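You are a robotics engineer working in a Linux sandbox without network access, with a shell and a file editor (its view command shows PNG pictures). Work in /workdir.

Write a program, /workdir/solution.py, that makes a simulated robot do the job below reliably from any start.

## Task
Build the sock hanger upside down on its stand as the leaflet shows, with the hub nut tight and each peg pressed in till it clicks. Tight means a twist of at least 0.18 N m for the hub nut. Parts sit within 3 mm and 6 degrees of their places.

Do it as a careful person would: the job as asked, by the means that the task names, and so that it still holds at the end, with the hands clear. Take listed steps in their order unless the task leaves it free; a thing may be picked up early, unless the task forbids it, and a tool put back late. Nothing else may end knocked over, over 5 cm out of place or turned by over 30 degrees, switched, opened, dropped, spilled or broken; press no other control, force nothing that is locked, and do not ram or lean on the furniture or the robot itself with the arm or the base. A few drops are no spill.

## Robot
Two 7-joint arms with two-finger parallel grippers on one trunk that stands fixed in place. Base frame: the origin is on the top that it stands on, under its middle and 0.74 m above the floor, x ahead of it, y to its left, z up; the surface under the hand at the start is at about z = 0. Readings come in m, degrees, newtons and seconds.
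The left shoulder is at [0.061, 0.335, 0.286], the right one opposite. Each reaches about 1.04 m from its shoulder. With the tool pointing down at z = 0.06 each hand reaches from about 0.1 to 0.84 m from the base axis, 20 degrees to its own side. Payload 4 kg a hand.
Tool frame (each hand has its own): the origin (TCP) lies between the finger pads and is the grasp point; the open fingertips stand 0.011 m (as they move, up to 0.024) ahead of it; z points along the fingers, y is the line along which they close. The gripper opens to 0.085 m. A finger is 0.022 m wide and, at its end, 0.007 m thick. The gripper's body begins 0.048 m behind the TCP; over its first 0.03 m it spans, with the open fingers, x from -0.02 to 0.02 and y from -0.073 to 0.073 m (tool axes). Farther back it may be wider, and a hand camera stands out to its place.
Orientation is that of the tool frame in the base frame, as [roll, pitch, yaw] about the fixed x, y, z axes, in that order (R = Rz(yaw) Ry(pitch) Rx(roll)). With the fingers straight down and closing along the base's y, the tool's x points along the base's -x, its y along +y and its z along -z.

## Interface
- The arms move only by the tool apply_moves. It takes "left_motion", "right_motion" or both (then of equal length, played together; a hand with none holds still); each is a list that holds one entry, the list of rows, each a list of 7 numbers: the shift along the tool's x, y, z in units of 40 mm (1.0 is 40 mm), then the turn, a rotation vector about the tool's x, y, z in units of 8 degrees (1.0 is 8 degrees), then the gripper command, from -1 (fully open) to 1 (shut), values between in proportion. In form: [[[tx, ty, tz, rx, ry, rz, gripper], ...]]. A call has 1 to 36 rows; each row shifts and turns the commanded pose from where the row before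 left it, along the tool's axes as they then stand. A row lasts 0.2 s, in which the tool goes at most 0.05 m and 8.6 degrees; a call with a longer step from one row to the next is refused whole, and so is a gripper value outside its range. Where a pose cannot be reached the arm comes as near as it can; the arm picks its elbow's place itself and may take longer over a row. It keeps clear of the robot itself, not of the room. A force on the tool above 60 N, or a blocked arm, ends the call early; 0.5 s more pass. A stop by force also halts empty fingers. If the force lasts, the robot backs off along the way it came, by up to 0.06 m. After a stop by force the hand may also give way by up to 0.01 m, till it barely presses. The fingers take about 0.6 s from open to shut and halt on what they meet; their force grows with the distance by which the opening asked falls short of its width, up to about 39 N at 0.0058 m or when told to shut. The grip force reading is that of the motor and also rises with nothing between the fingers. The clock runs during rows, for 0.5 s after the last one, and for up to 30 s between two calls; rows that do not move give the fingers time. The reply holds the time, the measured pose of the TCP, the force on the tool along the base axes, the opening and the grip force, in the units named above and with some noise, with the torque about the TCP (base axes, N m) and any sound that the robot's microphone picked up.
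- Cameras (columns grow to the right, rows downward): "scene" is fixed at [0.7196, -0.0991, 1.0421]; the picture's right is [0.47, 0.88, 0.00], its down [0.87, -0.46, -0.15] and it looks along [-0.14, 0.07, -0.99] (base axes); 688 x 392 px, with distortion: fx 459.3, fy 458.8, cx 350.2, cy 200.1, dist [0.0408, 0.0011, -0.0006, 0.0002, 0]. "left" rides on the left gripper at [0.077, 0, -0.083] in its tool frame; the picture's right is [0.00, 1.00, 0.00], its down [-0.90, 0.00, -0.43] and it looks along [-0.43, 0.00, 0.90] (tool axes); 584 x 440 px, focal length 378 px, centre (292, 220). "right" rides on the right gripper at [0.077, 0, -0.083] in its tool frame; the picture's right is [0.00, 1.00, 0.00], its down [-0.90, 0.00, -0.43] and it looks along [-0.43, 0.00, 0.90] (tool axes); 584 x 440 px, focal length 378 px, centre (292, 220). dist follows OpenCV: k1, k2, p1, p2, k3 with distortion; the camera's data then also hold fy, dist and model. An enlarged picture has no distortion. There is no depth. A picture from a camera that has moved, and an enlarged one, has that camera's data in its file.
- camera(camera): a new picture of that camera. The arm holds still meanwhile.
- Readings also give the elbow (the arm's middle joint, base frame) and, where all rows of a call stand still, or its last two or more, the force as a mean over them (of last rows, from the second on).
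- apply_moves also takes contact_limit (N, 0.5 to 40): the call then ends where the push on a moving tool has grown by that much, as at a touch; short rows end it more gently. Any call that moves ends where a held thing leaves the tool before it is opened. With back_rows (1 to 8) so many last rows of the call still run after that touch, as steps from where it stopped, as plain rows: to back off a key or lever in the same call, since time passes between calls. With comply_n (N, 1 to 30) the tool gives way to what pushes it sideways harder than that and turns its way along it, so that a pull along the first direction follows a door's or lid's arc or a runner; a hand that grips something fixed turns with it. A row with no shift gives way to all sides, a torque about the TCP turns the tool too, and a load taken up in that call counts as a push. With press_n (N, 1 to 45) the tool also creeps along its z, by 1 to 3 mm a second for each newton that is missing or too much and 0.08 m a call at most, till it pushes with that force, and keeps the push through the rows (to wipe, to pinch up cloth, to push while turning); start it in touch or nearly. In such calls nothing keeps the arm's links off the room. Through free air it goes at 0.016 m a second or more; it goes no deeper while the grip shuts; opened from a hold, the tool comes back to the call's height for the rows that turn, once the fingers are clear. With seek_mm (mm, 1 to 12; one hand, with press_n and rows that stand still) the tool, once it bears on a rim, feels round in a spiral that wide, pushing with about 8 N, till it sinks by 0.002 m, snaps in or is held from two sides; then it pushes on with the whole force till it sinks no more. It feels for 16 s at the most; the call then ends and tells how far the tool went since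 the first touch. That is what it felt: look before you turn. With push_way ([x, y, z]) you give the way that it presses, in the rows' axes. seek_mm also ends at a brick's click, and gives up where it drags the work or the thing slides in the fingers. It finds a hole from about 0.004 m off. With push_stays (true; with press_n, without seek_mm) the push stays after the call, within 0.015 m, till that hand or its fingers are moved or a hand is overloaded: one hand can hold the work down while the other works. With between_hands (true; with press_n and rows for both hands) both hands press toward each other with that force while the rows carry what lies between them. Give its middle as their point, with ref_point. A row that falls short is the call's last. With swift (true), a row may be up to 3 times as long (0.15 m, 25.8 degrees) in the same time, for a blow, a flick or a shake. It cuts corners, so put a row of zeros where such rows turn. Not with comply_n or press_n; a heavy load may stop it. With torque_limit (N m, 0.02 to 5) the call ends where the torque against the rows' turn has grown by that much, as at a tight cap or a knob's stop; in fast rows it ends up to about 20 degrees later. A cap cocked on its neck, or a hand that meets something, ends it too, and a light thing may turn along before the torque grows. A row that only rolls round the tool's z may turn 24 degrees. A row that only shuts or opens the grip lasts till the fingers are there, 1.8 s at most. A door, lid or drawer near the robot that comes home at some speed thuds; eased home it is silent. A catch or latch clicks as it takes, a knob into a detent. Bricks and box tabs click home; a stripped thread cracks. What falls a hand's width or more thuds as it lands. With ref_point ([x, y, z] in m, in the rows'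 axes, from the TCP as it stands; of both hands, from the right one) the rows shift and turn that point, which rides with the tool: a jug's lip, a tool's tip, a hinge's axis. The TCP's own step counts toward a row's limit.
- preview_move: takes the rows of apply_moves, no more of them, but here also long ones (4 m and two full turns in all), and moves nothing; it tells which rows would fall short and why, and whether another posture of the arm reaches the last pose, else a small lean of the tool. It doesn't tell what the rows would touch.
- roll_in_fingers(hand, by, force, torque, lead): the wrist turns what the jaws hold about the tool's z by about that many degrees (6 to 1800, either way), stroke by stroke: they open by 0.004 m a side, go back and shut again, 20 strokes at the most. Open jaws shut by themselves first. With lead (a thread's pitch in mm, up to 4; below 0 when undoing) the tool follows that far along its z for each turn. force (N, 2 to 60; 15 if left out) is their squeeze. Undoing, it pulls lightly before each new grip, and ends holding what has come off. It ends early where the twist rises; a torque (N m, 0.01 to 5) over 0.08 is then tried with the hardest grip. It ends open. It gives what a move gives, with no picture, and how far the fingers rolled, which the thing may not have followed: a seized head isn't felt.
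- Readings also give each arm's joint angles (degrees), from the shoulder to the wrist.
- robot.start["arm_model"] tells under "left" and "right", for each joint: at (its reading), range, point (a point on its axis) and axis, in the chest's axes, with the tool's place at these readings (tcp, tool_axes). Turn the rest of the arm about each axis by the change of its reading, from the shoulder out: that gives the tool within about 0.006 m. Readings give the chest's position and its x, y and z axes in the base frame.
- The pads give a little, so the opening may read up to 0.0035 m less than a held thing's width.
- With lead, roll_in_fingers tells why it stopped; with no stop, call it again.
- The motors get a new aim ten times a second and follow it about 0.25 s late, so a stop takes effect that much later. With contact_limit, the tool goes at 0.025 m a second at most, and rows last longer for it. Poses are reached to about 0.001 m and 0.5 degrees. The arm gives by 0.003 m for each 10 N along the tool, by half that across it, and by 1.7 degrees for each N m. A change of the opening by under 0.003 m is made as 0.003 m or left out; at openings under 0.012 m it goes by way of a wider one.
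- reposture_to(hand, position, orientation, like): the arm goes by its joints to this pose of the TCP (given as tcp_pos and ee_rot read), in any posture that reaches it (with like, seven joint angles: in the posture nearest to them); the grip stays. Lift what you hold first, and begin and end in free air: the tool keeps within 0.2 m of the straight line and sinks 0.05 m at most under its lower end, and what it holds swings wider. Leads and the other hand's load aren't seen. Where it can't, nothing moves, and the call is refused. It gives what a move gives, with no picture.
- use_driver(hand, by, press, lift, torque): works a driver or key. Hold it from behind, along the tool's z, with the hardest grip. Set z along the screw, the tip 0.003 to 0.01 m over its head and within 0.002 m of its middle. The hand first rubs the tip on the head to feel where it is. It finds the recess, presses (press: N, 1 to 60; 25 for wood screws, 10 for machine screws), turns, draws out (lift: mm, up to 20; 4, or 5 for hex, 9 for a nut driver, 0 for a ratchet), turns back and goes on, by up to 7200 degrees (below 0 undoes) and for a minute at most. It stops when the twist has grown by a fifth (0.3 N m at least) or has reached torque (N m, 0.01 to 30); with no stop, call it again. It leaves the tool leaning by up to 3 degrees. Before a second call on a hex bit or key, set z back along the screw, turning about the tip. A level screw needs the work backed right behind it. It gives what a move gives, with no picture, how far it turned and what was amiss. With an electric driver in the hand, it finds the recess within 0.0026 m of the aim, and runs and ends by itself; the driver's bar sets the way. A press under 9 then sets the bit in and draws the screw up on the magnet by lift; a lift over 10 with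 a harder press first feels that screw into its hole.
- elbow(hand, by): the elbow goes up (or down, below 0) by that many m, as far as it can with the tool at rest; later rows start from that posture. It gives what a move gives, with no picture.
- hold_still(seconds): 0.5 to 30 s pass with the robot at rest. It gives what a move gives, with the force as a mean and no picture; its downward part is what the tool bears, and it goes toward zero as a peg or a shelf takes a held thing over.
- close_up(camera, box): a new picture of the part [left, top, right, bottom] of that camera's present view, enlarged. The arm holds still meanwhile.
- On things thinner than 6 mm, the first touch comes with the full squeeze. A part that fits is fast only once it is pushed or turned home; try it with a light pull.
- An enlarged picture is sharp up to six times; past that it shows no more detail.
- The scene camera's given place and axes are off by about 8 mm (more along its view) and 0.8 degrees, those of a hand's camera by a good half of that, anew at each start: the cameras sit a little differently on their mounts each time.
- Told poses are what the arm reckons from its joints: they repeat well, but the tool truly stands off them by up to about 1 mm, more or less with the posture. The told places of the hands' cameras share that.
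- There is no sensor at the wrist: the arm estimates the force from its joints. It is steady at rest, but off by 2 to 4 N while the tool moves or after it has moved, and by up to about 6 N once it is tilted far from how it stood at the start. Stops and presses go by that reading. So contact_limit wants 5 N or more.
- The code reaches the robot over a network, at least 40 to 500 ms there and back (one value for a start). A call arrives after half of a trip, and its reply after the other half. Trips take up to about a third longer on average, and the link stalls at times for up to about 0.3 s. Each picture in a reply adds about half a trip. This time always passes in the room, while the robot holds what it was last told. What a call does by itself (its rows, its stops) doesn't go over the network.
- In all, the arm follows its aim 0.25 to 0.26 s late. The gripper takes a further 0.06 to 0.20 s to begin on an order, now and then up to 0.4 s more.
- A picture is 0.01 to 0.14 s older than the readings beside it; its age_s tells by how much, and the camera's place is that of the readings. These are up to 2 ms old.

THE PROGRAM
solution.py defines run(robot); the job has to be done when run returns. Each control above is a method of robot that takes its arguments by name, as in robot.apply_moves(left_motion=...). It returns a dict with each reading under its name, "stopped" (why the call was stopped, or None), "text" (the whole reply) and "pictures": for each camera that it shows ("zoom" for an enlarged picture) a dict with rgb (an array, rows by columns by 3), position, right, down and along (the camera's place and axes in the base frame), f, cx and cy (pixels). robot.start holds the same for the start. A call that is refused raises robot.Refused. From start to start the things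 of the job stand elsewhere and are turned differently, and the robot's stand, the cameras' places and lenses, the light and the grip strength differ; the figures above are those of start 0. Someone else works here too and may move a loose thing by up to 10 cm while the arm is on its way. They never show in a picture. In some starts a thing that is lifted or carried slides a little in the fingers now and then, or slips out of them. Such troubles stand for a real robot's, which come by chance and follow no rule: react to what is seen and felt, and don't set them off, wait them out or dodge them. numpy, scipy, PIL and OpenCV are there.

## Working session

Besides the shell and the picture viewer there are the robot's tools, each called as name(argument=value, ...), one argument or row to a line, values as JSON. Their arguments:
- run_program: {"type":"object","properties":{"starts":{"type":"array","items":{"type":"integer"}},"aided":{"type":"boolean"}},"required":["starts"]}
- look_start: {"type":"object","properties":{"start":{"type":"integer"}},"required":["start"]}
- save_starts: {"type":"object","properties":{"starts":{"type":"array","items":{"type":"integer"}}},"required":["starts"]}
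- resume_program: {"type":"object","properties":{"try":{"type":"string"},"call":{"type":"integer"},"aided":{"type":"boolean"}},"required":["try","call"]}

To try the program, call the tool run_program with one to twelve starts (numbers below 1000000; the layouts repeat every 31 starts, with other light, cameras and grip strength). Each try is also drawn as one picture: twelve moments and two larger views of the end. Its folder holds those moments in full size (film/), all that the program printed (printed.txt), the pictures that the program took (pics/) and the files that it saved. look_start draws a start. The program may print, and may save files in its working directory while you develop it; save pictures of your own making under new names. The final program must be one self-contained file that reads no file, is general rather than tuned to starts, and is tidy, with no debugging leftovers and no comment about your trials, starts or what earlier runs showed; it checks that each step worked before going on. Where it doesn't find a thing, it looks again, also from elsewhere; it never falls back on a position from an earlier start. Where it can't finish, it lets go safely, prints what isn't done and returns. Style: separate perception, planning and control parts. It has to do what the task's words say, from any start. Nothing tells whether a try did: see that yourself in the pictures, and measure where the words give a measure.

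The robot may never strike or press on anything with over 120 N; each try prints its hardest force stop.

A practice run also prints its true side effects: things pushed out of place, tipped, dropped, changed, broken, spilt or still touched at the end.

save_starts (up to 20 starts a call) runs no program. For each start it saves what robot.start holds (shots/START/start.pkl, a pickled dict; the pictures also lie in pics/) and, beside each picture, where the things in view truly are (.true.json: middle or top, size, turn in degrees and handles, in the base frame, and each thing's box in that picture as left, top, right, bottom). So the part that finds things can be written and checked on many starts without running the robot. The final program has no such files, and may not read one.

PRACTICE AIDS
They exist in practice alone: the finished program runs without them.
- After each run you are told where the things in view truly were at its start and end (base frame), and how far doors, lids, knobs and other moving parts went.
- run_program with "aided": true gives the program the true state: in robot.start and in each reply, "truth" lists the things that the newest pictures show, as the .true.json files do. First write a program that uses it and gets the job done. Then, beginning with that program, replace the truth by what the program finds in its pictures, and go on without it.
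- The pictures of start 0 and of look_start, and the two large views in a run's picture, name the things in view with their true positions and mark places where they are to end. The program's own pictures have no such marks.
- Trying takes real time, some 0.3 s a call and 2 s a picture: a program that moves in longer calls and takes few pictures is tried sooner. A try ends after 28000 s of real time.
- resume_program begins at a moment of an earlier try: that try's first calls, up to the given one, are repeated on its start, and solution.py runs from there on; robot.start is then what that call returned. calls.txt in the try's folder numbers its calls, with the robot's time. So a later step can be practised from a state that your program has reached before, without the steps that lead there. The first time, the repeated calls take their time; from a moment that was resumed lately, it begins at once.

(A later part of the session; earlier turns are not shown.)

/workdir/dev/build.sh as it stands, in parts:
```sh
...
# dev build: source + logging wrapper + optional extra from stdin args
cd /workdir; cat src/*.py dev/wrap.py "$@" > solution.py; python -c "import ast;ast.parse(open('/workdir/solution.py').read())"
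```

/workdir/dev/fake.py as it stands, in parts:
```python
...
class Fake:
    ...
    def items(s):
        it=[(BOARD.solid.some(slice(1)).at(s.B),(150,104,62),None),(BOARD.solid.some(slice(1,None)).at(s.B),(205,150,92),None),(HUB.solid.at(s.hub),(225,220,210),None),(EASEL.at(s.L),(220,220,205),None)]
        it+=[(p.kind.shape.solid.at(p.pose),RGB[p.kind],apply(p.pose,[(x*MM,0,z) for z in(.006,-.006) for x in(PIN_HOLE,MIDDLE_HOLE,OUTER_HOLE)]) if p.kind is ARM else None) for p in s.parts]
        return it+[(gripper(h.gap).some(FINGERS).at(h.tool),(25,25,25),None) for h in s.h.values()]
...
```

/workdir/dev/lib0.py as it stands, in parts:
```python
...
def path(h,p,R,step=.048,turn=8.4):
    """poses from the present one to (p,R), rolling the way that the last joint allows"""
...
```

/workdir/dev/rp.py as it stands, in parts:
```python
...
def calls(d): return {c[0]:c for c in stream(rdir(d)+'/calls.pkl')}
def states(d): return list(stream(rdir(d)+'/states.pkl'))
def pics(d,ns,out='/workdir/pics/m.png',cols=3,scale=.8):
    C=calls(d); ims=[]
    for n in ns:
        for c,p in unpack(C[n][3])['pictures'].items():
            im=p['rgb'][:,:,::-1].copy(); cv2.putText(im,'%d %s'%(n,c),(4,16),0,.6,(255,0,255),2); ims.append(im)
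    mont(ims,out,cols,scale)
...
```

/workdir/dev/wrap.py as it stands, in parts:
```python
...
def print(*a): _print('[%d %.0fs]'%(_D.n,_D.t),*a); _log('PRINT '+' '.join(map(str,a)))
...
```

```bash
cd /workdir; cat src/*.py > solution.py; rm -rf /tmp/src_029; cp -r src /tmp/src_029; python -c "import ast;ast.parse(open('solution.py').read())"; grep -n "open(\|pickle\|imwrite\|truth\|TODO" solution.py; md5sum solution.py; wc -l solution.py
```

```text
221:        """Its distance, at a place, from a solid; closer to the truth than Solid.gap where edges cross."""
545a19af01edbb8b4448ff9ea0c5e984  solution.py
2556 solution.py
```

run_program(
  starts=[196,197,198,199,201,202,203,206,207,209,210,212],
)

```text
start 196: the program ran to its end; ended at 914 s after 471 calls; force stops 0; side effects: none; picture: runs/029_start196/film.png
truly, at the start (base frame, m): hanger arm middle [0.557, -0.313, 0.018], turned -55.0 degrees; hanger arm middle [0.655, -0.277, 0.018], turned 65.0 degrees; hanger arm middle [0.463, -0.188, 0.018], turned -83.0 degrees; hanger arm middle [0.395, -0.219, 0.018], turned 90.0 degrees; swivel peg middle [0.635, 0.174, 0.019], turned 78.0 degrees; swivel peg middle [0.493, 0.117, 0.019], turned 79.0 degrees; swivel peg middle [0.566, 0.205, 0.019], turned -2.0 degrees; swivel peg middle [0.613, 0.262, 0.019], turned 177.0 degrees; swivel peg middle [0.42, -0.035, 0.019], turned -83.0 degrees; swivel peg middle [0.506, 0.307, 0.019], turned -50.0 degrees; swivel peg middle [0.694, 0.036, 0.008], turned -22.0 degrees; swivel peg middle [0.462, 0.312, 0.019], turned 112.0 degrees; hub nut middle [0.562, -0.142, 0.023], turned 170.0 degrees; sock hanger leaflet middle [0.206, -0.034, 0.133], turned 95.0 degrees; hanger hub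 middle [0.505, -0.01, 0.055], turned 135.0 degrees; hanger work board middle [0.505, -0.01, 0.038], turned 90.0 degrees
truly, at the end (base frame, m): hanger arm middle [0.455, -0.061, 0.082], turned -134.0 degrees; hanger arm middle [0.454, 0.04, 0.082], turned 136.0 degrees; hanger arm middle [0.555, -0.06, 0.082], turned -45.0 degrees; hanger arm middle [0.556, 0.041, 0.082], turned 45.0 degrees; swivel peg middle [0.456, 0.038, 0.113], turned 136.0 degrees; swivel peg middle [0.42, 0.073, 0.113], turned 136.0 degrees; swivel peg middle [0.458, -0.058, 0.113], turned 46.0 degrees; swivel peg middle [0.423, -0.094, 0.113], turned 46.0 degrees; swivel peg middle [0.553, -0.057, 0.113], turned 135.0 degrees; swivel peg middle [0.588, -0.092, 0.113], turned 135.0 degrees; swivel peg middle [0.553, 0.039, 0.113], turned 45.0 degrees; swivel peg middle [0.589, 0.074, 0.113], turned 45.0 degrees; hub nut middle [0.505, -0.01, 0.098], turned 118.0 degrees
Fitted arm 1 of 4.
Fitted arm 2 of 4.
Fitted arm 3 of 4.
Fitted arm 4 of 4.
Fitted hub nut 1 of 1.
The hub nut is tight.
Fitted yellow peg 1 of 4.
Fitted yellow peg 2 of 4.
Fitted yellow peg 3 of 4.
Fitted yellow peg 4 of 4.
Fitted red peg 1 of 4.
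Fitted red peg 2 of 4.
Fitted red peg 3 of 4.
Fitted red peg 4 of 4.
The sock hanger is built.

start 197: the program ran to its end; ended at 1155 s after 526 calls; force stops 0; side effects: none; picture: runs/029_start197/film.png
truly, at the start (base frame, m): hanger arm middle [0.585, -0.164, 0.018], turned -117.0 degrees; hanger arm middle [0.589, -0.317, 0.018], turned -99.0 degrees; hanger arm middle [0.5, -0.138, 0.018], turned -66.0 degrees; hanger arm middle [0.375, -0.284, 0.018], turned -148.0 degrees; swivel peg middle [0.427, 0.039, 0.019], turned -39.0 degrees; swivel peg middle [0.627, 0.284, 0.019], turned -13.0 degrees; swivel peg middle [0.475, 0.126, 0.019], turned -128.0 degrees; swivel peg middle [0.63, 0.321, 0.019], turned 52.0 degrees; swivel peg middle [0.407, 0.149, 0.019], turned 9.0 degrees; swivel peg middle [0.446, 0.288, 0.019], turned 135.0 degrees; swivel peg middle [0.453, 0.075, 0.019], turned -44.0 degrees; swivel peg middle [0.477, 0.312, 0.019], turned -15.0 degrees; hub nut middle [0.632, 0.102, 0.023], turned 146.0 degrees; hanger hub middle [0.505, -0.01, 0.055], turned 135.0 degrees; sock hanger leaflet middle [0.218, -0.006, 0.133], turned 90.0 degrees; hanger work board middle [0.505, -0.01, 0.038], turned 90.0 degrees
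truly, at the end (base frame, m): hanger arm middle [0.556, -0.06, 0.082], turned -44.0 degrees; hanger arm middle [0.455, -0.062, 0.082], turned -134.0 degrees; hanger arm middle [0.454, 0.04, 0.082], turned 135.0 degrees; hanger arm middle [0.555, 0.04, 0.082], turned 45.0 degrees; swivel peg middle [0.456, 0.038, 0.113], turned -44.0 degrees; swivel peg middle [0.423, -0.095, 0.113], turned 47.0 degrees; swivel peg middle [0.458, -0.058, 0.113], turned 46.0 degrees; swivel peg middle [0.421, 0.073, 0.113], turned 135.0 degrees; swivel peg middle [0.553, 0.037, 0.113], turned 45.0 degrees; swivel peg middle [0.588, 0.073, 0.113], turned 45.0 degrees; swivel peg middle [0.553, -0.057, 0.113], turned 137.0 degrees; swivel peg middle [0.59, -0.092, 0.113], turned 136.0 degrees; hub nut middle [0.504, -0.01, 0.098], turned 82.0 degrees
Trying again: the yellow peg had to be drawn clear first.
Trying again: the yellow peg had to be drawn clear first.
Trying again: the yellow peg had to be drawn clear first.
Fitted arm 1 of 4.
Fitted arm 2 of 4.
Fitted arm 3 of 4.
Fitted arm 4 of 4.
Fitted hub nut 1 of 1.
The hub nut is tight.
Fitted yellow peg 1 of 4.
Fitted yellow peg 2 of 4.
Fitted yellow peg 3 of 4.
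Fitted yellow peg 4 of 4.
Fitted red peg 1 of 4.
Fitted red peg 2 of 4.
Fitted red peg 3 of 4.
Fitted red peg 4 of 4.
The sock hanger is built.

start 198: the program ran to its end; ended at 1276 s after 564 calls; force stops 0; side effects: none; picture: runs/029_start198/film.png
truly, at the start (base frame, m): hanger arm middle [0.602, -0.188, 0.018], turned -152.0 degrees; hanger arm middle [0.505, -0.198, 0.018], turned -92.0 degrees; hanger arm middle [0.383, -0.3, 0.018], turned 145.0 degrees; hanger arm middle [0.369, -0.189, 0.018], turned 131.0 degrees; swivel peg middle [0.572, 0.293, 0.019], turned 66.0 degrees; swivel peg middle [0.36, 0.22, 0.019], turned -44.0 degrees; swivel peg middle [0.469, -0.12, 0.019], turned -171.0 degrees; swivel peg middle [0.411, 0.134, 0.019], turned -177.0 degrees; swivel peg middle [0.537, 0.288, 0.019], turned -65.0 degrees; swivel peg middle [0.448, 0.303, 0.019], turned 26.0 degrees; swivel peg middle [0.399, -0.097, 0.019], turned 70.0 degrees; swivel peg middle [0.38, 0.291, 0.019], turned 159.0 degrees; hub nut middle [0.626, 0.099, 0.023], turned -107.0 degrees; hanger hub middle [0.505, -0.01, 0.055], turned 135.0 degrees; sock hanger leaflet middle [0.181, 0.046, 0.133], turned 97.0 degrees; hanger work board middle [0.505, -0.01, 0.038], turned 90.0 degrees
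truly, at the end (base frame, m): hanger arm middle [0.455, -0.062, 0.082], turned -135.0 degrees; hanger arm middle [0.455, 0.04, 0.082], turned 135.0 degrees; hanger arm middle [0.555, 0.041, 0.082], turned 46.0 degrees; hanger arm middle [0.556, -0.06, 0.082], turned -44.0 degrees; swivel peg middle [0.554, -0.058, 0.113], turned 136.0 degrees; swivel peg middle [0.422, 0.073, 0.113], turned -45.0 degrees; swivel peg middle [0.458, 0.037, 0.113], turned 135.0 degrees; swivel peg middle [0.423, -0.095, 0.113], turned -134.0 degrees; swivel peg middle [0.553, 0.038, 0.113], turned 47.0 degrees; swivel peg middle [0.589, -0.093, 0.113], turned 135.0 degrees; swivel peg middle [0.458, -0.059, 0.113], turned -135.0 degrees; swivel peg middle [0.588, 0.074, 0.113], turned 46.0 degrees; hub nut middle [0.506, -0.01, 0.098], turned -173.0 degrees
Fitted arm 1 of 4.
Fitted arm 2 of 4.
Fitted arm 3 of 4.
Fitted arm 4 of 4.
Fitted hub nut 1 of 1.
The hub nut is tight.
Trying again: the yellow peg has moved.
Fitted yellow peg 1 of 4.
Fitted yellow peg 2 of 4.
Fitted yellow peg 3 of 4.
Fitted yellow peg 4 of 4.
Fitted red peg 1 of 4.
Fitted red peg 2 of 4.
Fitted red peg 3 of 4.
Fitted red peg 4 of 4.
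The sock hanger is built.

start 199: the program ran to its end; ended at 988 s after 493 calls; force stops 0; side effects: none; picture: runs/029_start199/film.png
truly, at the start (base frame, m): hanger arm middle [0.625, -0.202, 0.018], turned 133.0 degrees; hanger arm middle [0.443, -0.167, 0.018], turned -8.0 degrees; hanger arm middle [0.461, -0.318, 0.018], turned 111.0 degrees; hanger arm middle [0.34, -0.277, 0.018], turned -87.0 degrees; swivel peg middle [0.651, -0.033, 0.019], turned -169.0 degrees; swivel peg middle [0.546, 0.268, 0.019], turned -10.0 degrees; swivel peg middle [0.425, 0.011, 0.019], turned -70.0 degrees; swivel peg middle [0.33, 0.172, 0.015], turned -65.0 degrees; swivel peg middle [0.501, 0.118, 0.019], turned 140.0 degrees; swivel peg middle [0.322, 0.277, 0.014], turned 178.0 degrees; swivel peg middle [0.37, 0.154, 0.019], turned -13.0 degrees; swivel peg middle [0.479, 0.331, 0.019], turned -144.0 degrees; hub nut middle [0.676, 0.208, 0.021], turned -149.0 degrees; hanger hub middle [0.505, -0.01, 0.055], turned 135.0 degrees; hanger work board middle [0.505, -0.01, 0.038], turned 90.0 degrees; sock hanger leaflet middle [0.172, 0.011, 0.133], turned 88.0 degrees
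truly, at the end (base frame, m): hanger arm middle [0.454, 0.041, 0.082], turned 135.0 degrees; hanger arm middle [0.454, -0.06, 0.082], turned -135.0 degrees; hanger arm middle [0.555, -0.06, 0.082], turned -45.0 degrees; hanger arm middle [0.555, 0.041, 0.082], turned 45.0 degrees; swivel peg middle [0.553, 0.039, 0.113], turned -134.0 degrees; swivel peg middle [0.421, 0.074, 0.113], turned 135.0 degrees; swivel peg middle [0.457, -0.057, 0.113], turned 45.0 degrees; swivel peg middle [0.589, -0.092, 0.112], turned 135.0 degrees; swivel peg middle [0.457, 0.039, 0.113], turned 136.0 degrees; swivel peg middle [0.586, 0.073, 0.113], turned -134.0 degrees; swivel peg middle [0.553, -0.057, 0.113], turned -44.0 degrees; swivel peg middle [0.421, -0.094, 0.113], turned -134.0 degrees; hub nut middle [0.504, -0.01, 0.098], turned 85.0 degrees
Fitted arm 1 of 4.
Fitted arm 2 of 4.
Fitted arm 3 of 4.
Fitted arm 4 of 4.
Trying again: the hub nut needs another grip.
Fitted hub nut 1 of 1.
The hub nut is tight.
Fitted yellow peg 1 of 4.
Fitted yellow peg 2 of 4.
Trying again: the yellow peg had to be drawn clear first.
Fitted yellow peg 3 of 4.
Fitted yellow peg 4 of 4.
Fitted red peg 1 of 4.
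Fitted red peg 2 of 4.
Fitted red peg 3 of 4.
Fitted red peg 4 of 4.
The sock hanger is built.

start 201: the program ran to its end; ended at 862 s after 471 calls; force stops 0; side effects: none; picture: runs/029_start201/film.png
truly, at the start (base frame, m): hanger arm middle [0.582, -0.28, 0.018], turned -89.0 degrees; hanger arm middle [0.573, -0.181, 0.018], turned 170.0 degrees; hanger arm middle [0.46, -0.219, 0.018], turned 90.0 degrees; hanger arm middle [0.375, -0.287, 0.018], turned 46.0 degrees; swivel peg middle [0.527, 0.087, 0.019], turned 106.0 degrees; swivel peg middle [0.585, -0.039, 0.019], turned 79.0 degrees; swivel peg middle [0.665, 0.256, 0.019], turned -149.0 degrees; swivel peg middle [0.565, 0.322, 0.019], turned 95.0 degrees; swivel peg middle [0.647, 0.177, 0.019], turned -133.0 degrees; swivel peg middle [0.511, 0.297, 0.019], turned 55.0 degrees; swivel peg middle [0.364, 0.204, 0.019], turned 176.0 degrees; swivel peg middle [0.318, 0.243, 0.007], turned 101.0 degrees; hub nut middle [0.362, -0.103, 0.023], turned -81.0 degrees; hanger hub middle [0.505, -0.01, 0.055], turned 135.0 degrees; hanger work board middle [0.505, -0.01, 0.038], turned 90.0 degrees; sock hanger leaflet middle [0.187, -0.03, 0.133], turned 92.0 degrees
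truly, at the end (base frame, m): hanger arm middle [0.454, -0.061, 0.082], turned -134.0 degrees; hanger arm middle [0.453, 0.04, 0.082], turned 136.0 degrees; hanger arm middle [0.555, -0.06, 0.082], turned -45.0 degrees; hanger arm middle [0.555, 0.04, 0.082], turned 45.0 degrees; swivel peg middle [0.456, 0.038, 0.113], turned 136.0 degrees; swivel peg middle [0.588, 0.072, 0.113], turned -134.0 degrees; swivel peg middle [0.552, -0.058, 0.113], turned 135.0 degrees; swivel peg middle [0.422, -0.094, 0.113], turned 45.0 degrees; swivel peg middle [0.457, -0.058, 0.113], turned 45.0 degrees; swivel peg middle [0.588, -0.093, 0.113], turned 135.0 degrees; swivel peg middle [0.553, 0.037, 0.113], turned -134.0 degrees; swivel peg middle [0.42, 0.072, 0.113], turned 136.0 degrees; hub nut middle [0.504, -0.01, 0.098], turned -132.0 degrees
Fitted arm 1 of 4.
Fitted arm 2 of 4.
Fitted arm 3 of 4.
Fitted arm 4 of 4.
Trying again: the hub nut has moved.
Fitted hub nut 1 of 1.
The hub nut is tight.
Fitted yellow peg 1 of 4.
Fitted yellow peg 2 of 4.
Fitted yellow peg 3 of 4.
Fitted yellow peg 4 of 4.
Fitted red peg 1 of 4.
Fitted red peg 2 of 4.
Fitted red peg 3 of 4.
Fitted red peg 4 of 4.
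The sock hanger is built.

start 202: the program ran to its end; ended at 1103 s after 519 calls; force stops 0; side effects: none; picture: runs/029_start202/film.png
truly, at the start (base frame, m): hanger arm middle [0.603, -0.405, 0.018], turned 48.0 degrees; hanger arm middle [0.542, -0.25, 0.018], turned 145.0 degrees; hanger arm middle [0.399, -0.403, 0.018], turned -2.0 degrees; hanger arm middle [0.513, -0.398, 0.018], turned 81.0 degrees; swivel peg middle [0.626, 0.028, 0.019], turned 65.0 degrees; swivel peg middle [0.643, 0.162, 0.019], turned 47.0 degrees; swivel peg middle [0.54, 0.197, 0.019], turned -93.0 degrees; swivel peg middle [0.614, 0.199, 0.019], turned 20.0 degrees; swivel peg middle [0.423, -0.157, 0.019], turned 29.0 degrees; swivel peg middle [0.35, 0.199, 0.019], turned -139.0 degrees; swivel peg middle [0.661, -0.03, 0.019], turned -109.0 degrees; swivel peg middle [0.486, 0.216, 0.019], turned 177.0 degrees; hub nut middle [0.362, -0.18, 0.023], turned 42.0 degrees; hanger hub middle [0.505, -0.11, 0.055], turned 135.0 degrees; hanger work board middle [0.505, -0.11, 0.038], turned 90.0 degrees; sock hanger leaflet middle [0.19, -0.034, 0.133], turned 90.0 degrees
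truly, at the end (base frame, m): hanger arm middle [0.454, -0.06, 0.082], turned 135.0 degrees; hanger arm middle [0.555, -0.06, 0.082], turned 46.0 degrees; hanger arm middle [0.555, -0.161, 0.082], turned -45.0 degrees; hanger arm middle [0.454, -0.161, 0.082], turned -135.0 degrees; swivel peg middle [0.456, -0.062, 0.113], turned 136.0 degrees; swivel peg middle [0.421, -0.194, 0.113], turned -135.0 degrees; swivel peg middle [0.553, -0.159, 0.113], turned 136.0 degrees; swivel peg middle [0.421, -0.027, 0.113], turned 136.0 degrees; swivel peg middle [0.552, -0.062, 0.113], turned -133.0 degrees; swivel peg middle [0.588, -0.026, 0.113], turned -134.0 degrees; swivel peg middle [0.457, -0.159, 0.113], turned -135.0 degrees; swivel peg middle [0.589, -0.194, 0.113], turned 136.0 degrees; hub nut middle [0.504, -0.11, 0.098], turned -36.0 degrees; hanger hub middle [0.504, -0.11, 0.055], turned 135.0 degrees
Trying again: the yellow peg had to be drawn clear first.
Fitted arm 1 of 4.
Fitted arm 2 of 4.
Fitted arm 3 of 4.
Fitted arm 4 of 4.
Trying again: no loose hub nut lies where one was expected.
Fitted hub nut 1 of 1.
The hub nut is tight.
Fitted yellow peg 1 of 4.
Fitted yellow peg 2 of 4.
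Fitted yellow peg 3 of 4.
Fitted yellow peg 4 of 4.
Fitted red peg 1 of 4.
Fitted red peg 2 of 4.
Fitted red peg 3 of 4.
Fitted red peg 4 of 4.
The sock hanger is built.

start 203: the program ran to its end; ended at 1233 s after 578 calls; force stops 0; side effects: none; picture: runs/029_start203/film.png
truly, at the start (base frame, m): hanger arm middle [0.642, -0.192, 0.018], turned 154.0 degrees; hanger arm middle [0.499, -0.154, 0.018], turned 28.0 degrees; hanger arm middle [0.588, -0.318, 0.018], turned -169.0 degrees; hanger arm middle [0.335, -0.293, 0.017], turned 174.0 degrees; swivel peg middle [0.481, 0.074, 0.019], turned -35.0 degrees; swivel peg middle [0.51, 0.14, 0.019], turned -17.0 degrees; swivel peg middle [0.6, -0.13, 0.019], turned -146.0 degrees; swivel peg middle [0.549, 0.065, 0.019], turned 40.0 degrees; swivel peg middle [0.432, 0.121, 0.019], turned -84.0 degrees; swivel peg middle [0.346, 0.255, 0.019], turned 17.0 degrees; swivel peg middle [0.484, 0.212, 0.019], turned -171.0 degrees; swivel peg middle [0.469, 0.293, 0.019], turned -118.0 degrees; hub nut middle [0.681, -0.052, 0.019], turned 4.0 degrees; hanger hub middle [0.505, -0.01, 0.055], turned 135.0 degrees; hanger work board middle [0.505, -0.01, 0.038], turned 90.0 degrees; sock hanger leaflet middle [0.197, -0.034, 0.133], turned 85.0 degrees
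truly, at the end (base frame, m): hanger arm middle [0.455, 0.041, 0.082], turned 134.0 degrees; hanger arm middle [0.555, -0.061, 0.082], turned -45.0 degrees; hanger arm middle [0.454, -0.06, 0.082], turned -135.0 degrees; hanger arm middle [0.557, 0.039, 0.082], turned 44.0 degrees; swivel peg middle [0.553, -0.059, 0.113], turned 135.0 degrees; swivel peg middle [0.422, -0.092, 0.113], turned 43.0 degrees; swivel peg middle [0.458, 0.038, 0.113], turned 135.0 degrees; swivel peg middle [0.588, -0.094, 0.113], turned 134.0 degrees; swivel peg middle [0.457, -0.058, 0.113], turned -135.0 degrees; swivel peg middle [0.59, 0.072, 0.113], turned -135.0 degrees; swivel peg middle [0.555, 0.036, 0.113], turned -136.0 degrees; swivel peg middle [0.423, 0.075, 0.113], turned 134.0 degrees; hub nut middle [0.505, -0.01, 0.098], turned 46.0 degrees
Trying again: the yellow peg has moved.
Trying again: the red peg had to be drawn clear first.
Fitted arm 1 of 4.
Fitted arm 2 of 4.
Fitted arm 3 of 4.
Fitted arm 4 of 4.
Trying again: the hub nut needs another grip.
Fitted hub nut 1 of 1.
The hub nut is tight.
Fitted yellow peg 1 of 4.
Fitted yellow peg 2 of 4.
Fitted yellow peg 3 of 4.
Trying again: the yellow peg had to be drawn clear first.
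Fitted yellow peg 4 of 4.
Fitted red peg 1 of 4.
Fitted red peg 2 of 4.
Fitted red peg 3 of 4.
Fitted red peg 4 of 4.
The sock hanger is built.

start 206: the program ran to its end; ended at 997 s after 517 calls; force stops 0; side effects: none; picture: runs/029_start206/film.png
truly, at the start (base frame, m): hanger arm middle [0.582, -0.178, 0.018], turned 102.0 degrees; hanger arm middle [0.514, -0.296, 0.018], turned 105.0 degrees; hanger arm middle [0.469, -0.137, 0.018], turned -91.0 degrees; hanger arm middle [0.397, -0.285, 0.018], turned 147.0 degrees; swivel peg middle [0.559, 0.133, 0.019], turned -17.0 degrees; swivel peg middle [0.463, 0.076, 0.019], turned -59.0 degrees; swivel peg middle [0.408, 0.21, 0.019], turned 180.0 degrees; swivel peg middle [0.609, 0.083, 0.019], turned 88.0 degrees; swivel peg middle [0.406, 0.087, 0.019], turned 45.0 degrees; swivel peg middle [0.365, 0.3, 0.019], turned -168.0 degrees; swivel peg middle [0.629, 0.2, 0.019], turned -100.0 degrees; swivel peg middle [0.496, 0.284, 0.019], turned -10.0 degrees; hub nut middle [0.658, -0.157, 0.023], turned -18.0 degrees; hanger hub middle [0.505, -0.01, 0.055], turned 135.0 degrees; hanger work board middle [0.505, -0.01, 0.038], turned 90.0 degrees; sock hanger leaflet middle [0.187, 0.057, 0.133], turned 90.0 degrees
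truly, at the end (base frame, m): hanger arm middle [0.454, 0.04, 0.082], turned 135.0 degrees; hanger arm middle [0.556, -0.06, 0.082], turned -44.0 degrees; hanger arm middle [0.455, -0.061, 0.082], turned -134.0 degrees; hanger arm middle [0.555, 0.04, 0.082], turned 45.0 degrees; swivel peg middle [0.458, -0.059, 0.113], turned 46.0 degrees; swivel peg middle [0.421, 0.073, 0.113], turned 135.0 degrees; swivel peg middle [0.552, 0.038, 0.113], turned -134.0 degrees; swivel peg middle [0.59, -0.092, 0.113], turned 137.0 degrees; swivel peg middle [0.554, -0.057, 0.113], turned 137.0 degrees; swivel peg middle [0.588, 0.074, 0.113], turned 46.0 degrees; swivel peg middle [0.456, 0.038, 0.113], turned 135.0 degrees; swivel peg middle [0.423, -0.094, 0.113], turned -134.0 degrees; hub nut middle [0.504, -0.01, 0.098], turned -40.0 degrees
Fitted arm 1 of 4.
Fitted arm 2 of 4.
Fitted arm 3 of 4.
Fitted arm 4 of 4.
Fitted hub nut 1 of 1.
The hub nut is tight.
Fitted yellow peg 1 of 4.
Fitted yellow peg 2 of 4.
Fitted yellow peg 3 of 4.
Fitted yellow peg 4 of 4.
Fitted red peg 1 of 4.
Fitted red peg 2 of 4.
Fitted red peg 3 of 4.
Trying again: the red peg slipped out of the right hand.
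Fitted red peg 4 of 4.
The sock hanger is built.

start 207: the program ran to its end; ended at 956 s after 481 calls; force stops 0; side effects: none; picture: runs/029_start207/film.png
truly, at the start (base frame, m): hanger arm middle [0.598, -0.158, 0.018], turned 67.0 degrees; hanger arm middle [0.656, -0.188, 0.018], turned -88.0 degrees; hanger arm middle [0.555, -0.302, 0.018], turned 76.0 degrees; hanger arm middle [0.473, -0.256, 0.018], turned -100.0 degrees; swivel peg middle [0.661, -0.066, 0.019], turned 159.0 degrees; swivel peg middle [0.658, 0.202, 0.019], turned 38.0 degrees; swivel peg middle [0.439, 0.11, 0.019], turned -150.0 degrees; swivel peg middle [0.595, 0.285, 0.019], turned -43.0 degrees; swivel peg middle [0.397, -0.082, 0.019], turned -103.0 degrees; swivel peg middle [0.431, 0.268, 0.019], turned -177.0 degrees; swivel peg middle [0.603, 0.006, 0.019], turned -169.0 degrees; swivel peg middle [0.392, 0.299, 0.019], turned -34.0 degrees; hub nut middle [0.523, -0.134, 0.023], turned -1.0 degrees; hanger hub middle [0.505, -0.01, 0.055], turned 135.0 degrees; hanger work board middle [0.505, -0.01, 0.038], turned 90.0 degrees; sock hanger leaflet middle [0.166, 0.016, 0.133], turned 88.0 degrees
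truly, at the end (base frame, m): hanger arm middle [0.555, 0.04, 0.082], turned 45.0 degrees; hanger arm middle [0.556, -0.06, 0.082], turned -44.0 degrees; hanger arm middle [0.455, 0.042, 0.082], turned 133.0 degrees; hanger arm middle [0.454, -0.062, 0.082], turned -134.0 degrees; swivel peg middle [0.553, 0.038, 0.113], turned -134.0 degrees; swivel peg middle [0.422, -0.095, 0.113], turned 45.0 degrees; swivel peg middle [0.457, 0.039, 0.113], turned 137.0 degrees; swivel peg middle [0.423, 0.075, 0.113], turned 134.0 degrees; swivel peg middle [0.457, -0.059, 0.113], turned 45.0 degrees; swivel peg middle [0.589, -0.092, 0.113], turned 136.0 degrees; swivel peg middle [0.553, -0.057, 0.113], turned 136.0 degrees; swivel peg middle [0.588, 0.074, 0.113], turned 46.0 degrees; hub nut middle [0.504, -0.01, 0.098], turned -45.0 degrees
Fitted arm 1 of 4.
Fitted arm 2 of 4.
Fitted arm 3 of 4.
Fitted arm 4 of 4.
Fitted hub nut 1 of 1.
The hub nut is tight.
Fitted yellow peg 1 of 4.
Fitted yellow peg 2 of 4.
Fitted yellow peg 3 of 4.
Fitted yellow peg 4 of 4.
Fitted red peg 1 of 4.
Fitted red peg 2 of 4.
Fitted red peg 3 of 4.
Fitted red peg 4 of 4.
The sock hanger is built.

start 209: the program ran to its end; ended at 1320 s after 586 calls; force stops 0; side effects: none; picture: runs/029_start209/film.png
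truly, at the start (base frame, m): hanger arm middle [0.653, 0.041, 0.018], turned -95.0 degrees; hanger arm middle [0.439, -0.176, 0.018], turned -174.0 degrees; hanger arm middle [0.46, -0.084, 0.018], turned 59.0 degrees; hanger arm middle [0.652, -0.101, 0.018], turned -38.0 degrees; swivel peg middle [0.417, 0.116, 0.019], turned -94.0 degrees; swivel peg middle [0.609, 0.201, 0.019], turned 8.0 degrees; swivel peg middle [0.425, 0.061, 0.019], turned 42.0 degrees; swivel peg middle [0.59, 0.394, 0.019], turned 19.0 degrees; swivel peg middle [0.495, 0.238, 0.019], turned -26.0 degrees; swivel peg middle [0.345, 0.346, 0.019], turned 72.0 degrees; swivel peg middle [0.656, 0.29, 0.019], turned -141.0 degrees; swivel peg middle [0.475, 0.394, 0.019], turned 129.0 degrees; hub nut middle [0.377, -0.015, 0.023], turned -88.0 degrees; hanger hub middle [0.505, 0.09, 0.055], turned 135.0 degrees; hanger work board middle [0.505, 0.09, 0.038], turned 90.0 degrees; sock hanger leaflet middle [0.172, 0.033, 0.133], turned 91.0 degrees
truly, at the end (base frame, m): hanger arm middle [0.556, 0.141, 0.082], turned 45.0 degrees; hanger arm middle [0.453, 0.041, 0.082], turned -136.0 degrees; hanger arm middle [0.455, 0.143, 0.082], turned 134.0 degrees; hanger arm middle [0.555, 0.04, 0.082], turned -45.0 degrees; swivel peg middle [0.553, 0.042, 0.113], turned -44.0 degrees; swivel peg middle [0.423, 0.177, 0.113], turned 134.0 degrees; swivel peg middle [0.553, 0.138, 0.113], turned -135.0 degrees; swivel peg middle [0.42, 0.009, 0.113], turned 44.0 degrees; swivel peg middle [0.456, 0.044, 0.113], turned 44.0 degrees; swivel peg middle [0.589, 0.174, 0.113], turned -134.0 degrees; swivel peg middle [0.458, 0.14, 0.113], turned 134.0 degrees; swivel peg middle [0.588,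 0.007, 0.113], turned 134.0 degrees; hub nut middle [0.505, 0.09, 0.098], turned 169.0 degrees; hanger hub middle [0.505, 0.09, 0.055], turned 134.0 degrees
Trying again: the yellow peg slipped out of the right hand.
Trying again: the yellow peg slipped out of the left hand.
Trying again: the arm slipped out of the right hand.
Trying again: the arm needs another grip.
Fitted arm 1 of 4.
Fitted arm 2 of 4.
Fitted arm 3 of 4.
Fitted arm 4 of 4.
Fitted hub nut 1 of 1.
The hub nut is tight.
Fitted yellow peg 1 of 4.
Fitted yellow peg 2 of 4.
Fitted yellow peg 3 of 4.
Trying again: the yellow peg had to be drawn clear first.
Trying again: the yellow peg needs another grip.
Fitted yellow peg 4 of 4.
Fitted red peg 1 of 4.
Fitted red peg 2 of 4.
Fitted red peg 3 of 4.
Fitted red peg 4 of 4.
The sock hanger is built.

start 210: the program ran to its end; ended at 1296 s after 630 calls; force stops 0; side effects: none; picture: runs/029_start210/film.png
truly, at the start (base frame, m): hanger arm middle [0.377, -0.073, 0.018], turned -94.0 degrees; hanger arm middle [0.612, -0.301, 0.018], turned -135.0 degrees; hanger arm middle [0.635, -0.125, 0.018], turned -96.0 degrees; hanger arm middle [0.426, -0.206, 0.018], turned 35.0 degrees; swivel peg middle [0.681, 0.191, 0.015], turned 5.0 degrees; swivel peg middle [0.664, 0.153, 0.019], turned 0.0 degrees; swivel peg middle [0.463, 0.095, 0.019], turned 152.0 degrees; swivel peg middle [0.56, 0.129, 0.019], turned -62.0 degrees; swivel peg middle [0.583, 0.031, 0.019], turned -139.0 degrees; swivel peg middle [0.323, 0.307, 0.008], turned 178.0 degrees; swivel peg middle [0.443, -0.112, 0.019], turned 11.0 degrees; swivel peg middle [0.406, 0.279, 0.019], turned 146.0 degrees; hub nut middle [0.68, 0.045, 0.019], turned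 177.0 degrees; hanger hub middle [0.505, -0.01, 0.055], turned 135.0 degrees; hanger work board middle [0.505, -0.01, 0.038], turned 90.0 degrees; sock hanger leaflet middle [0.201, 0.027, 0.133], turned 91.0 degrees
truly, at the end (base frame, m): hanger arm middle [0.554, -0.061, 0.082], turned -46.0 degrees; hanger arm middle [0.555, 0.04, 0.082], turned 45.0 degrees; hanger arm middle [0.454, 0.041, 0.082], turned 135.0 degrees; hanger arm middle [0.453, -0.059, 0.082], turned -136.0 degrees; swivel peg middle [0.456, -0.056, 0.113], turned 44.0 degrees; swivel peg middle [0.421, -0.091, 0.113], turned 44.0 degrees; swivel peg middle [0.553, 0.038, 0.113], turned -134.0 degrees; swivel peg middle [0.421, 0.074, 0.113], turned 135.0 degrees; swivel peg middle [0.551, -0.058, 0.113], turned 134.0 degrees; swivel peg middle [0.589, 0.074, 0.113], turned 45.0 degrees; swivel peg middle [0.457, 0.039, 0.113], turned 135.0 degrees; swivel peg middle [0.586, -0.095, 0.113], turned 134.0 degrees; hub nut middle [0.504, -0.01, 0.098], turned 154.0 degrees
Trying again: the yellow peg had to be drawn clear first.
Trying again: the yellow peg had to be drawn clear first.
Trying again: the yellow peg had to be drawn clear first.
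Fitted arm 1 of 4.
Fitted arm 2 of 4.
Trying again: the arm needs another grip.
Fitted arm 3 of 4.
Fitted arm 4 of 4.
Trying again: no loose hub nut lies where one was expected.
Trying again: the hub nut needs another grip.
Fitted hub nut 1 of 1.
The hub nut is tight.
Trying again: the yellow peg has moved.
Fitted yellow peg 1 of 4.
Fitted yellow peg 2 of 4.
Fitted yellow peg 3 of 4.
Fitted yellow peg 4 of 4.
Fitted red peg 1 of 4.
Fitted red peg 2 of 4.
Fitted red peg 3 of 4.
Trying again: the red peg does not sit in the left hand as it should.
Trying again: the red peg slipped out of the right hand.
Fitted red peg 4 of 4.
The sock hanger is built.

start 212: the program ran to its end; ended at 977 s after 489 calls; force stops 0; side effects: none; picture: runs/029_start212/film.png
truly, at the start (base frame, m): hanger arm middle [0.627, -0.191, 0.018], turned 136.0 degrees; hanger arm middle [0.494, -0.199, 0.018], turned 108.0 degrees; hanger arm middle [0.648, 0.056, 0.018], turned -15.0 degrees; hanger arm middle [0.387, -0.205, 0.018], turned -45.0 degrees; swivel peg middle [0.479, -0.011, 0.019], turned 53.0 degrees; swivel peg middle [0.657, 0.117, 0.019], turned 154.0 degrees; swivel peg middle [0.508, 0.173, 0.019], turned -67.0 degrees; swivel peg middle [0.556, 0.386, 0.019], turned 162.0 degrees; swivel peg middle [0.632, 0.428, 0.019], turned -114.0 degrees; swivel peg middle [0.35, 0.38, 0.019], turned 44.0 degrees; swivel peg middle [0.445, 0.32, 0.028], turned 169.0 degrees; swivel peg middle [0.388, 0.384, 0.019], turned 21.0 degrees; hub nut middle [0.646, 0.183, 0.023], turned 121.0 degrees; hanger hub middle [0.505, 0.09, 0.055], turned 135.0 degrees; hanger work board middle [0.505, 0.09, 0.038], turned 90.0 degrees; sock hanger leaflet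 middle [0.196, -0.04, 0.133], turned 91.0 degrees
truly, at the end (base frame, m): hanger arm middle [0.555, 0.039, 0.082], turned -45.0 degrees; hanger arm middle [0.454, 0.141, 0.082], turned 135.0 degrees; hanger arm middle [0.555, 0.141, 0.082], turned 45.0 degrees; hanger arm middle [0.454, 0.04, 0.082], turned -135.0 degrees; swivel peg middle [0.457, 0.139, 0.113], turned 135.0 degrees; swivel peg middle [0.422, 0.174, 0.113], turned 135.0 degrees; swivel peg middle [0.457, 0.042, 0.113], turned -135.0 degrees; swivel peg middle [0.588, 0.006, 0.113], turned 135.0 degrees; swivel peg middle [0.553, 0.041, 0.113], turned 135.0 degrees; swivel peg middle [0.588, 0.174, 0.113], turned -133.0 degrees; swivel peg middle [0.552, 0.138, 0.113], turned 46.0 degrees; swivel peg middle [0.422, 0.007, 0.113], turned -134.0 degrees; hub nut middle [0.505, 0.09, 0.098], turned 24.0 degrees; hanger hub middle [0.505, 0.09, 0.055], turned 134.0 degrees
Fitted arm 1 of 4.
Fitted arm 2 of 4.
Fitted arm 3 of 4.
Fitted arm 4 of 4.
Fitted hub nut 1 of 1.
The hub nut is tight.
Fitted yellow peg 1 of 4.
Fitted yellow peg 2 of 4.
Fitted yellow peg 3 of 4.
Fitted yellow peg 4 of 4.
Fitted red peg 1 of 4.
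Trying again: the red peg has moved.
Fitted red peg 2 of 4.
Fitted red peg 3 of 4.
Fitted red peg 4 of 4.
The sock hanger is built.
```

```bash
cd /workdir; md5sum solution.py runs/029_start196/solution.py; ls runs/029_start196; head -c 900 runs/029_start196/calls.txt; echo; grep -n -i "snap\|click" runs/029_start196/calls.txt | head -3 | cut -c1-400; grep -n -i "torque" runs/029_start196/calls.txt | cut -c1-330; cat > /tmp/ends.py <<'E'
import glob,cv2,numpy as np,json
src=open('/workdir/solution.py').read(); exec(src)
tiles=[]
for d in sorted(glob.glob('/workdir/runs/029_start*')):
    p=[q for q in sorted(glob.glob(d+'/pics/*.png'),key=lambda q:int(q.split('/')[-1].split('_')[0])) if q.endswith(('left.png','right.png'))][-1]
    im=cv2.resize(cv2.imread(p),(400,301),interpolation=cv2.INTER_AREA); cv2.putText(im,d.split('start')[1],(6,24),0,.8,(255,0,255),2); tiles.append(im)
cv2.imwrite('/workdir/pics/m.png',np.vstack([np.hstack(tiles[i:i+4]) for i in range(0,12,4)]))
E
python /tmp/ends.py
```

```text
545a19af01edbb8b4448ff9ea0c5e984  solution.py
545a19af01edbb8b4448ff9ea0c5e984  runs/029_start196/solution.py
calls.txt
film
film.png
pics
printed.txt
solution.py
1 2.6 s apply_moves
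2 5.0 s apply_moves
3 5.1 s camera
4 10.5 s apply_moves
5 10.6 s camera
6 14.5 s apply_moves
7 14.6 s camera
8 17.8 s apply_moves
9 17.9 s camera
10 19.6 s apply_moves
11 19.7 s camera
12 24.1 s apply_moves
13 26.9 s apply_moves
14 27.1 s camera
15 30.2 s apply_moves
16 30.3 s camera
17 33.4 s apply_moves
18 33.6 s camera
19 35.4 s apply_moves
20 35.5 s camera
21 40.2 s apply_moves
22 40.4 s camera
23 41.4 s close_up
24 46.8 s apply_moves
25 46.9 s close_up
26 48.0 s apply_moves
27 49.5 s apply_moves
28 50.7 s apply_moves
29 51.7 s apply_moves
30 53.4 s apply_moves
31 55.5 s apply_moves
32 56.8 s apply_moves
33 57.8 s apply_moves
34 61.4 s apply_moves
35 61.5 s camera
36 62.6 s close_up
37 77.7 s apply_moves
38 77.8 s close_up
39 79.0 s apply_moves
40 80.0 s apply_moves
41 81.0 s apply_moves
42 82.5 s apply_moves
43 83.7 s apply_moves
44 84.8 s apply_moves
45 87.2 s a
```

View /workdir/pics/m.png

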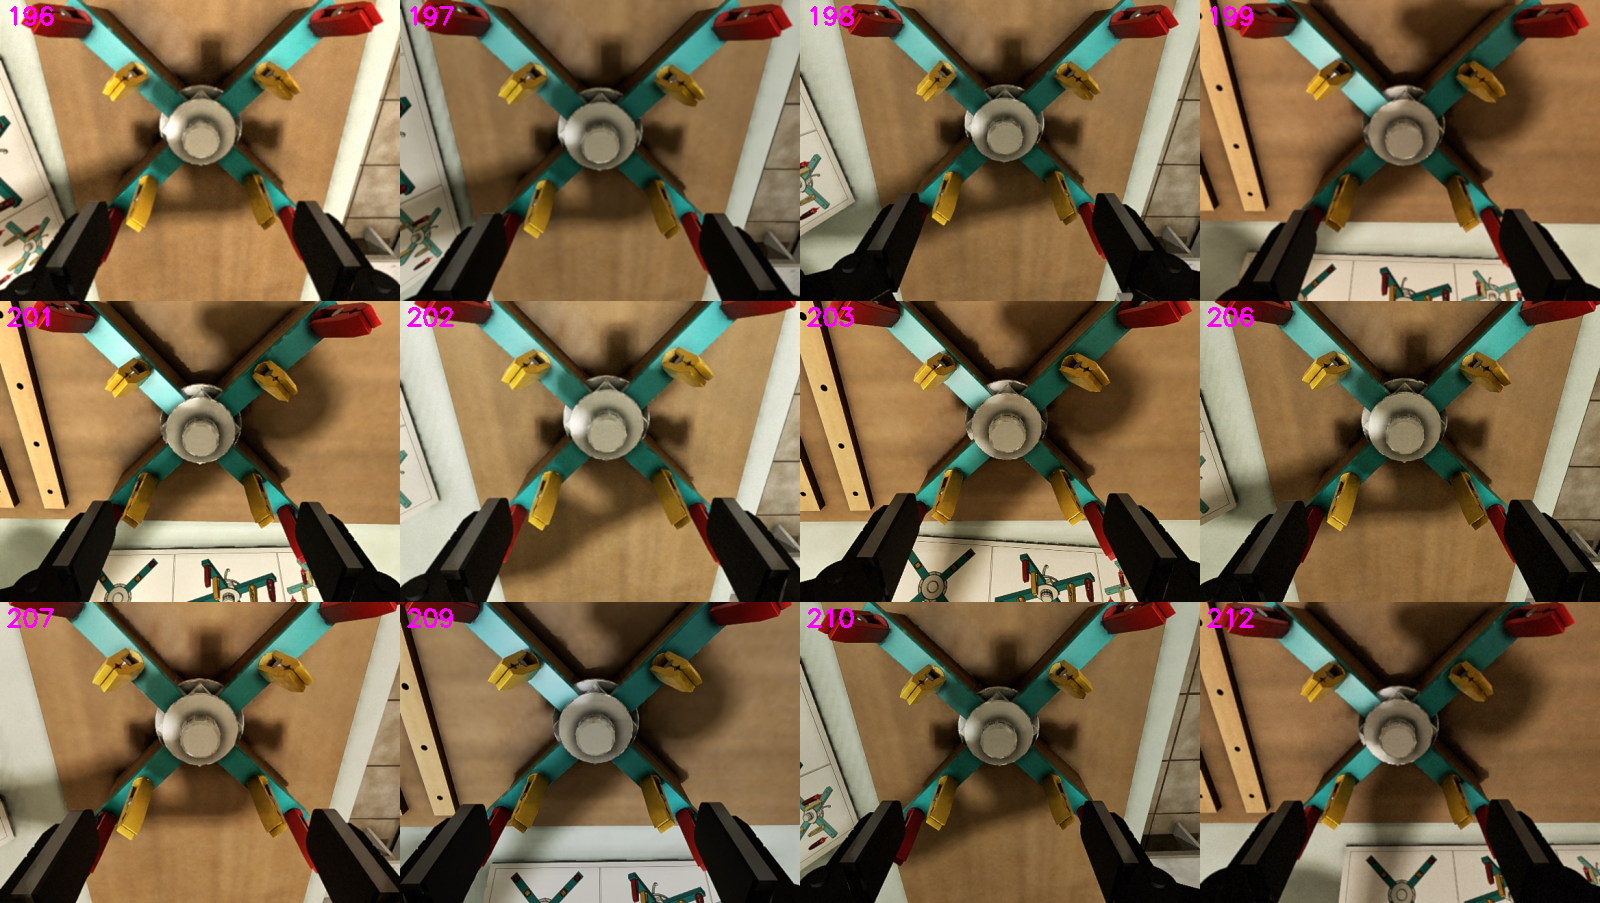

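```bash
cd /workdir; cat > /tmp/meas.py <<'E'
import numpy as np
# start: hub centre (nut), arms (x,y,yaw), pegs (x,y,yaw), mm and degrees, from the run's report
D={196:((505,-10),"455,-61,-134 454,40,136 555,-60,-45 556,41,45","456,38,136 420,73,136 458,-58,46 423,-94,46 553,-57,135 588,-92,135 553,39,45 589,74,45"),
197:((504,-10),"556,-60,-44 455,-62,-134 454,40,135 555,40,45","456,38,-44 423,-95,47 458,-58,46 421,73,135 553,37,45 588,73,45 553,-57,137 590,-92,136"),
198:((506,-10),"455,-62,-135 455,40,135 555,41,46 556,-60,-44","554,-58,136 422,73,-45 458,37,135 423,-95,-134 553,38,47 589,-93,135 458,-59,-135 588,74,46"),
199:((504,-10),"454,41,135 454,-60,-135 555,-60,-45 555,41,45","553,39,-134 421,74,135 457,-57,45 589,-92,135 457,39,136 586,73,-134 553,-57,-44 421,-94,-134"),
201:((504,-10),"454,-61,-134 453,40,136 555,-60,-45 555,40,45","456,38,136 588,72,-134 552,-58,135 422,-94,45 457,-58,45 588,-93,135 553,37,-134 420,72,136"),
202:((504,-110),"454,-60,135 555,-60,46 555,-161,-45 454,-161,-135","456,-62,136 421,-194,-135 553,-159,136 421,-27,136 552,-62,-133 588,-26,-134 457,-159,-135 589,-194,136"),
203:((505,-10),"455,41,134 555,-61,-45 454,-60,-135 557,39,44","553,-59,135 422,-92,43 458,38,135 588,-94,134 457,-58,-135 590,72,-135 555,36,-136 423,75,134"),
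206:((504,-10),"454,40,135 556,-60,-44 455,-61,-134 555,40,45","458,-59,46 421,73,135 552,38,-134 590,-92,137 554,-57,137 588,74,46 456,38,135 423,-94,-134"),
207:((504,-10),"555,40,45 556,-60,-44 455,42,133 454,-62,-134","553,38,-134 422,-95,45 457,39,137 423,75,134 457,-59,45 589,-92,136 553,-57,136 588,74,46"),
209:((505,90),"556,141,45 453,41,-136 455,143,134 555,40,-45","553,42,-44 423,177,134 553,138,-135 420,9,44 456,44,44 589,174,-134 458,140,134 588,7,134"),
210:((504,-10),"554,-61,-46 555,40,45 454,41,135 453,-59,-136","456,-56,44 421,-91,44 553,38,-134 421,74,135 551,-58,134 589,74,45 457,39,135 586,-95,134"),
212:((505,90),"555,39,-45 454,141,135 555,141,45 454,40,-135","457,139,135 422,174,135 457,42,-135 588,6,135 553,41,135 588,174,-133 552,138,46 422,7,-134")}
P=lambda s:np.array([t.split(',') for t in s.split()],float); u=lambda a:np.array([np.cos(np.radians(a)),np.sin(np.radians(a))])
for k,(c,a,p) in D.items():
    a,p=P(a),P(p); off=(a[:,2]%90-45); m=off.mean()
    def err(X,radii,yaw): return max(min(np.linalg.norm(x[:2]-c-r*u(45+90*i+yaw)) for r in radii for i in range(4)) for x in X)
    on_arm=max(min(np.linalg.norm(x[:2]-b[:2]-d*u(b[2])) for b in a for d in (-3.6,46.4)) for x in p)
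    print(k,'arms %.1f mm'%err(a,[71.7],m),'pegs on their arms %.1f'%on_arm,'pegs in hanger %.1f'%err(p,[68.1,118.1],m),'pegs vs stand %.1f'%err(p,[68.1,118.1],0),'worst turn %.0f deg'%np.abs(np.r_[off,p[:,2]%90-45]).max())
E
python /tmp/meas.py; cd dev; cat > /tmp/snd.py <<'E'
import sys; sys.path.insert(0,'/workdir/dev')
from rp import *
import collections
for d in sorted(glob.glob('/workdir/runs/028_*')):
    C=calls(os.path.basename(d)); R=[c for c in C.values() if isinstance(c[3],dict)]
    h=collections.Counter(str(c[3].get('heard'))[:40] for c in R if c[3].get('heard'))
    t=[(c[3]['stopped'][:70]) for c in R if c[2].get('torque_limit')==.4 and c[3].get('stopped')]
    print(d[-3:],dict(h),t[-1:])
E
python /tmp/snd.py | cut -c1-260
```

```text
196 arms 1.2 mm pegs on their arms 1.0 pegs in hanger 1.5 pegs vs stand 1.6 worst turn 1 deg
197 arms 1.5 mm pegs on their arms 1.5 pegs in hanger 2.0 pegs vs stand 2.9 worst turn 2 deg
198 arms 1.3 mm pegs on their arms 0.9 pegs in hanger 1.3 pegs vs stand 1.6 worst turn 2 deg
199 arms 1.0 mm pegs on their arms 2.0 pegs in hanger 2.1 pegs vs stand 2.1 worst turn 1 deg
201 arms 1.4 mm pegs on their arms 0.8 pegs in hanger 2.5 pegs vs stand 1.6 worst turn 1 deg
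202 arms 1.1 mm pegs on their arms 1.2 pegs in hanger 1.4 pegs vs stand 1.6 worst turn 2 deg
203 arms 1.5 mm pegs on their arms 1.1 pegs in hanger 2.2 pegs vs stand 2.8 worst turn 2 deg
206 arms 1.4 mm pegs on their arms 1.2 pegs in hanger 1.9 pegs vs stand 2.9 worst turn 2 deg
207 arms 2.1 mm pegs on their arms 1.2 pegs in hanger 2.9 pegs vs stand 2.9 worst turn 2 deg
209 arms 1.9 mm pegs on their arms 0.8 pegs in hanger 2.9 pegs vs stand 3.8 worst turn 1 deg
210 arms 1.3 mm pegs on their arms 1.7 pegs in hanger 2.2 pegs vs stand 2.6 worst turn 1 deg
212 arms 0.8 mm pegs on their arms 0.8 pegs in hanger 1.2 pegs vs stand 1.2 worst turn 2 deg
107 {'snap': 8} ['stopped in row 3 (right hand): the torque grew by the amount asked; th']
111 {'thud': 1, 'snap': 8} ['stopped in row 4 (left hand): the torque grew by the amount asked; the']
112 {'snap': 8} ['stopped in row 7 (right hand): the torque grew by the amount asked; th']
125 {'snap': 8} ['stopped in row 4 (right hand): the torque grew by the amount asked; th']
126 {'snap': 8} ['stopped in row 3 (left hand): the torque grew by the amount asked; the']
127 {'snap': 8} ['stopped in row 12 (right hand): the torque grew by the amount asked; t']
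128 {'snap': 8} ['stopped in row 3 (right hand): the torque grew by the amount asked; th']
129 {'snap': 8} ['stopped in row 4 (left hand): the torque grew by the amount asked; the']
130 {'snap': 8} ['stopped in row 4 (right hand): the torque grew by the amount asked; th']
131 {'snap': 8} ['stopped in row 3 (right hand): the torque grew by the amount asked; th']
132 {'snap': 8} ['stopped in row 3 (left hand): the torque grew by the amount asked; the']
133 {'snap': 8} ['stopped in row 4 (left hand): the torque grew by the amount asked; the']
```

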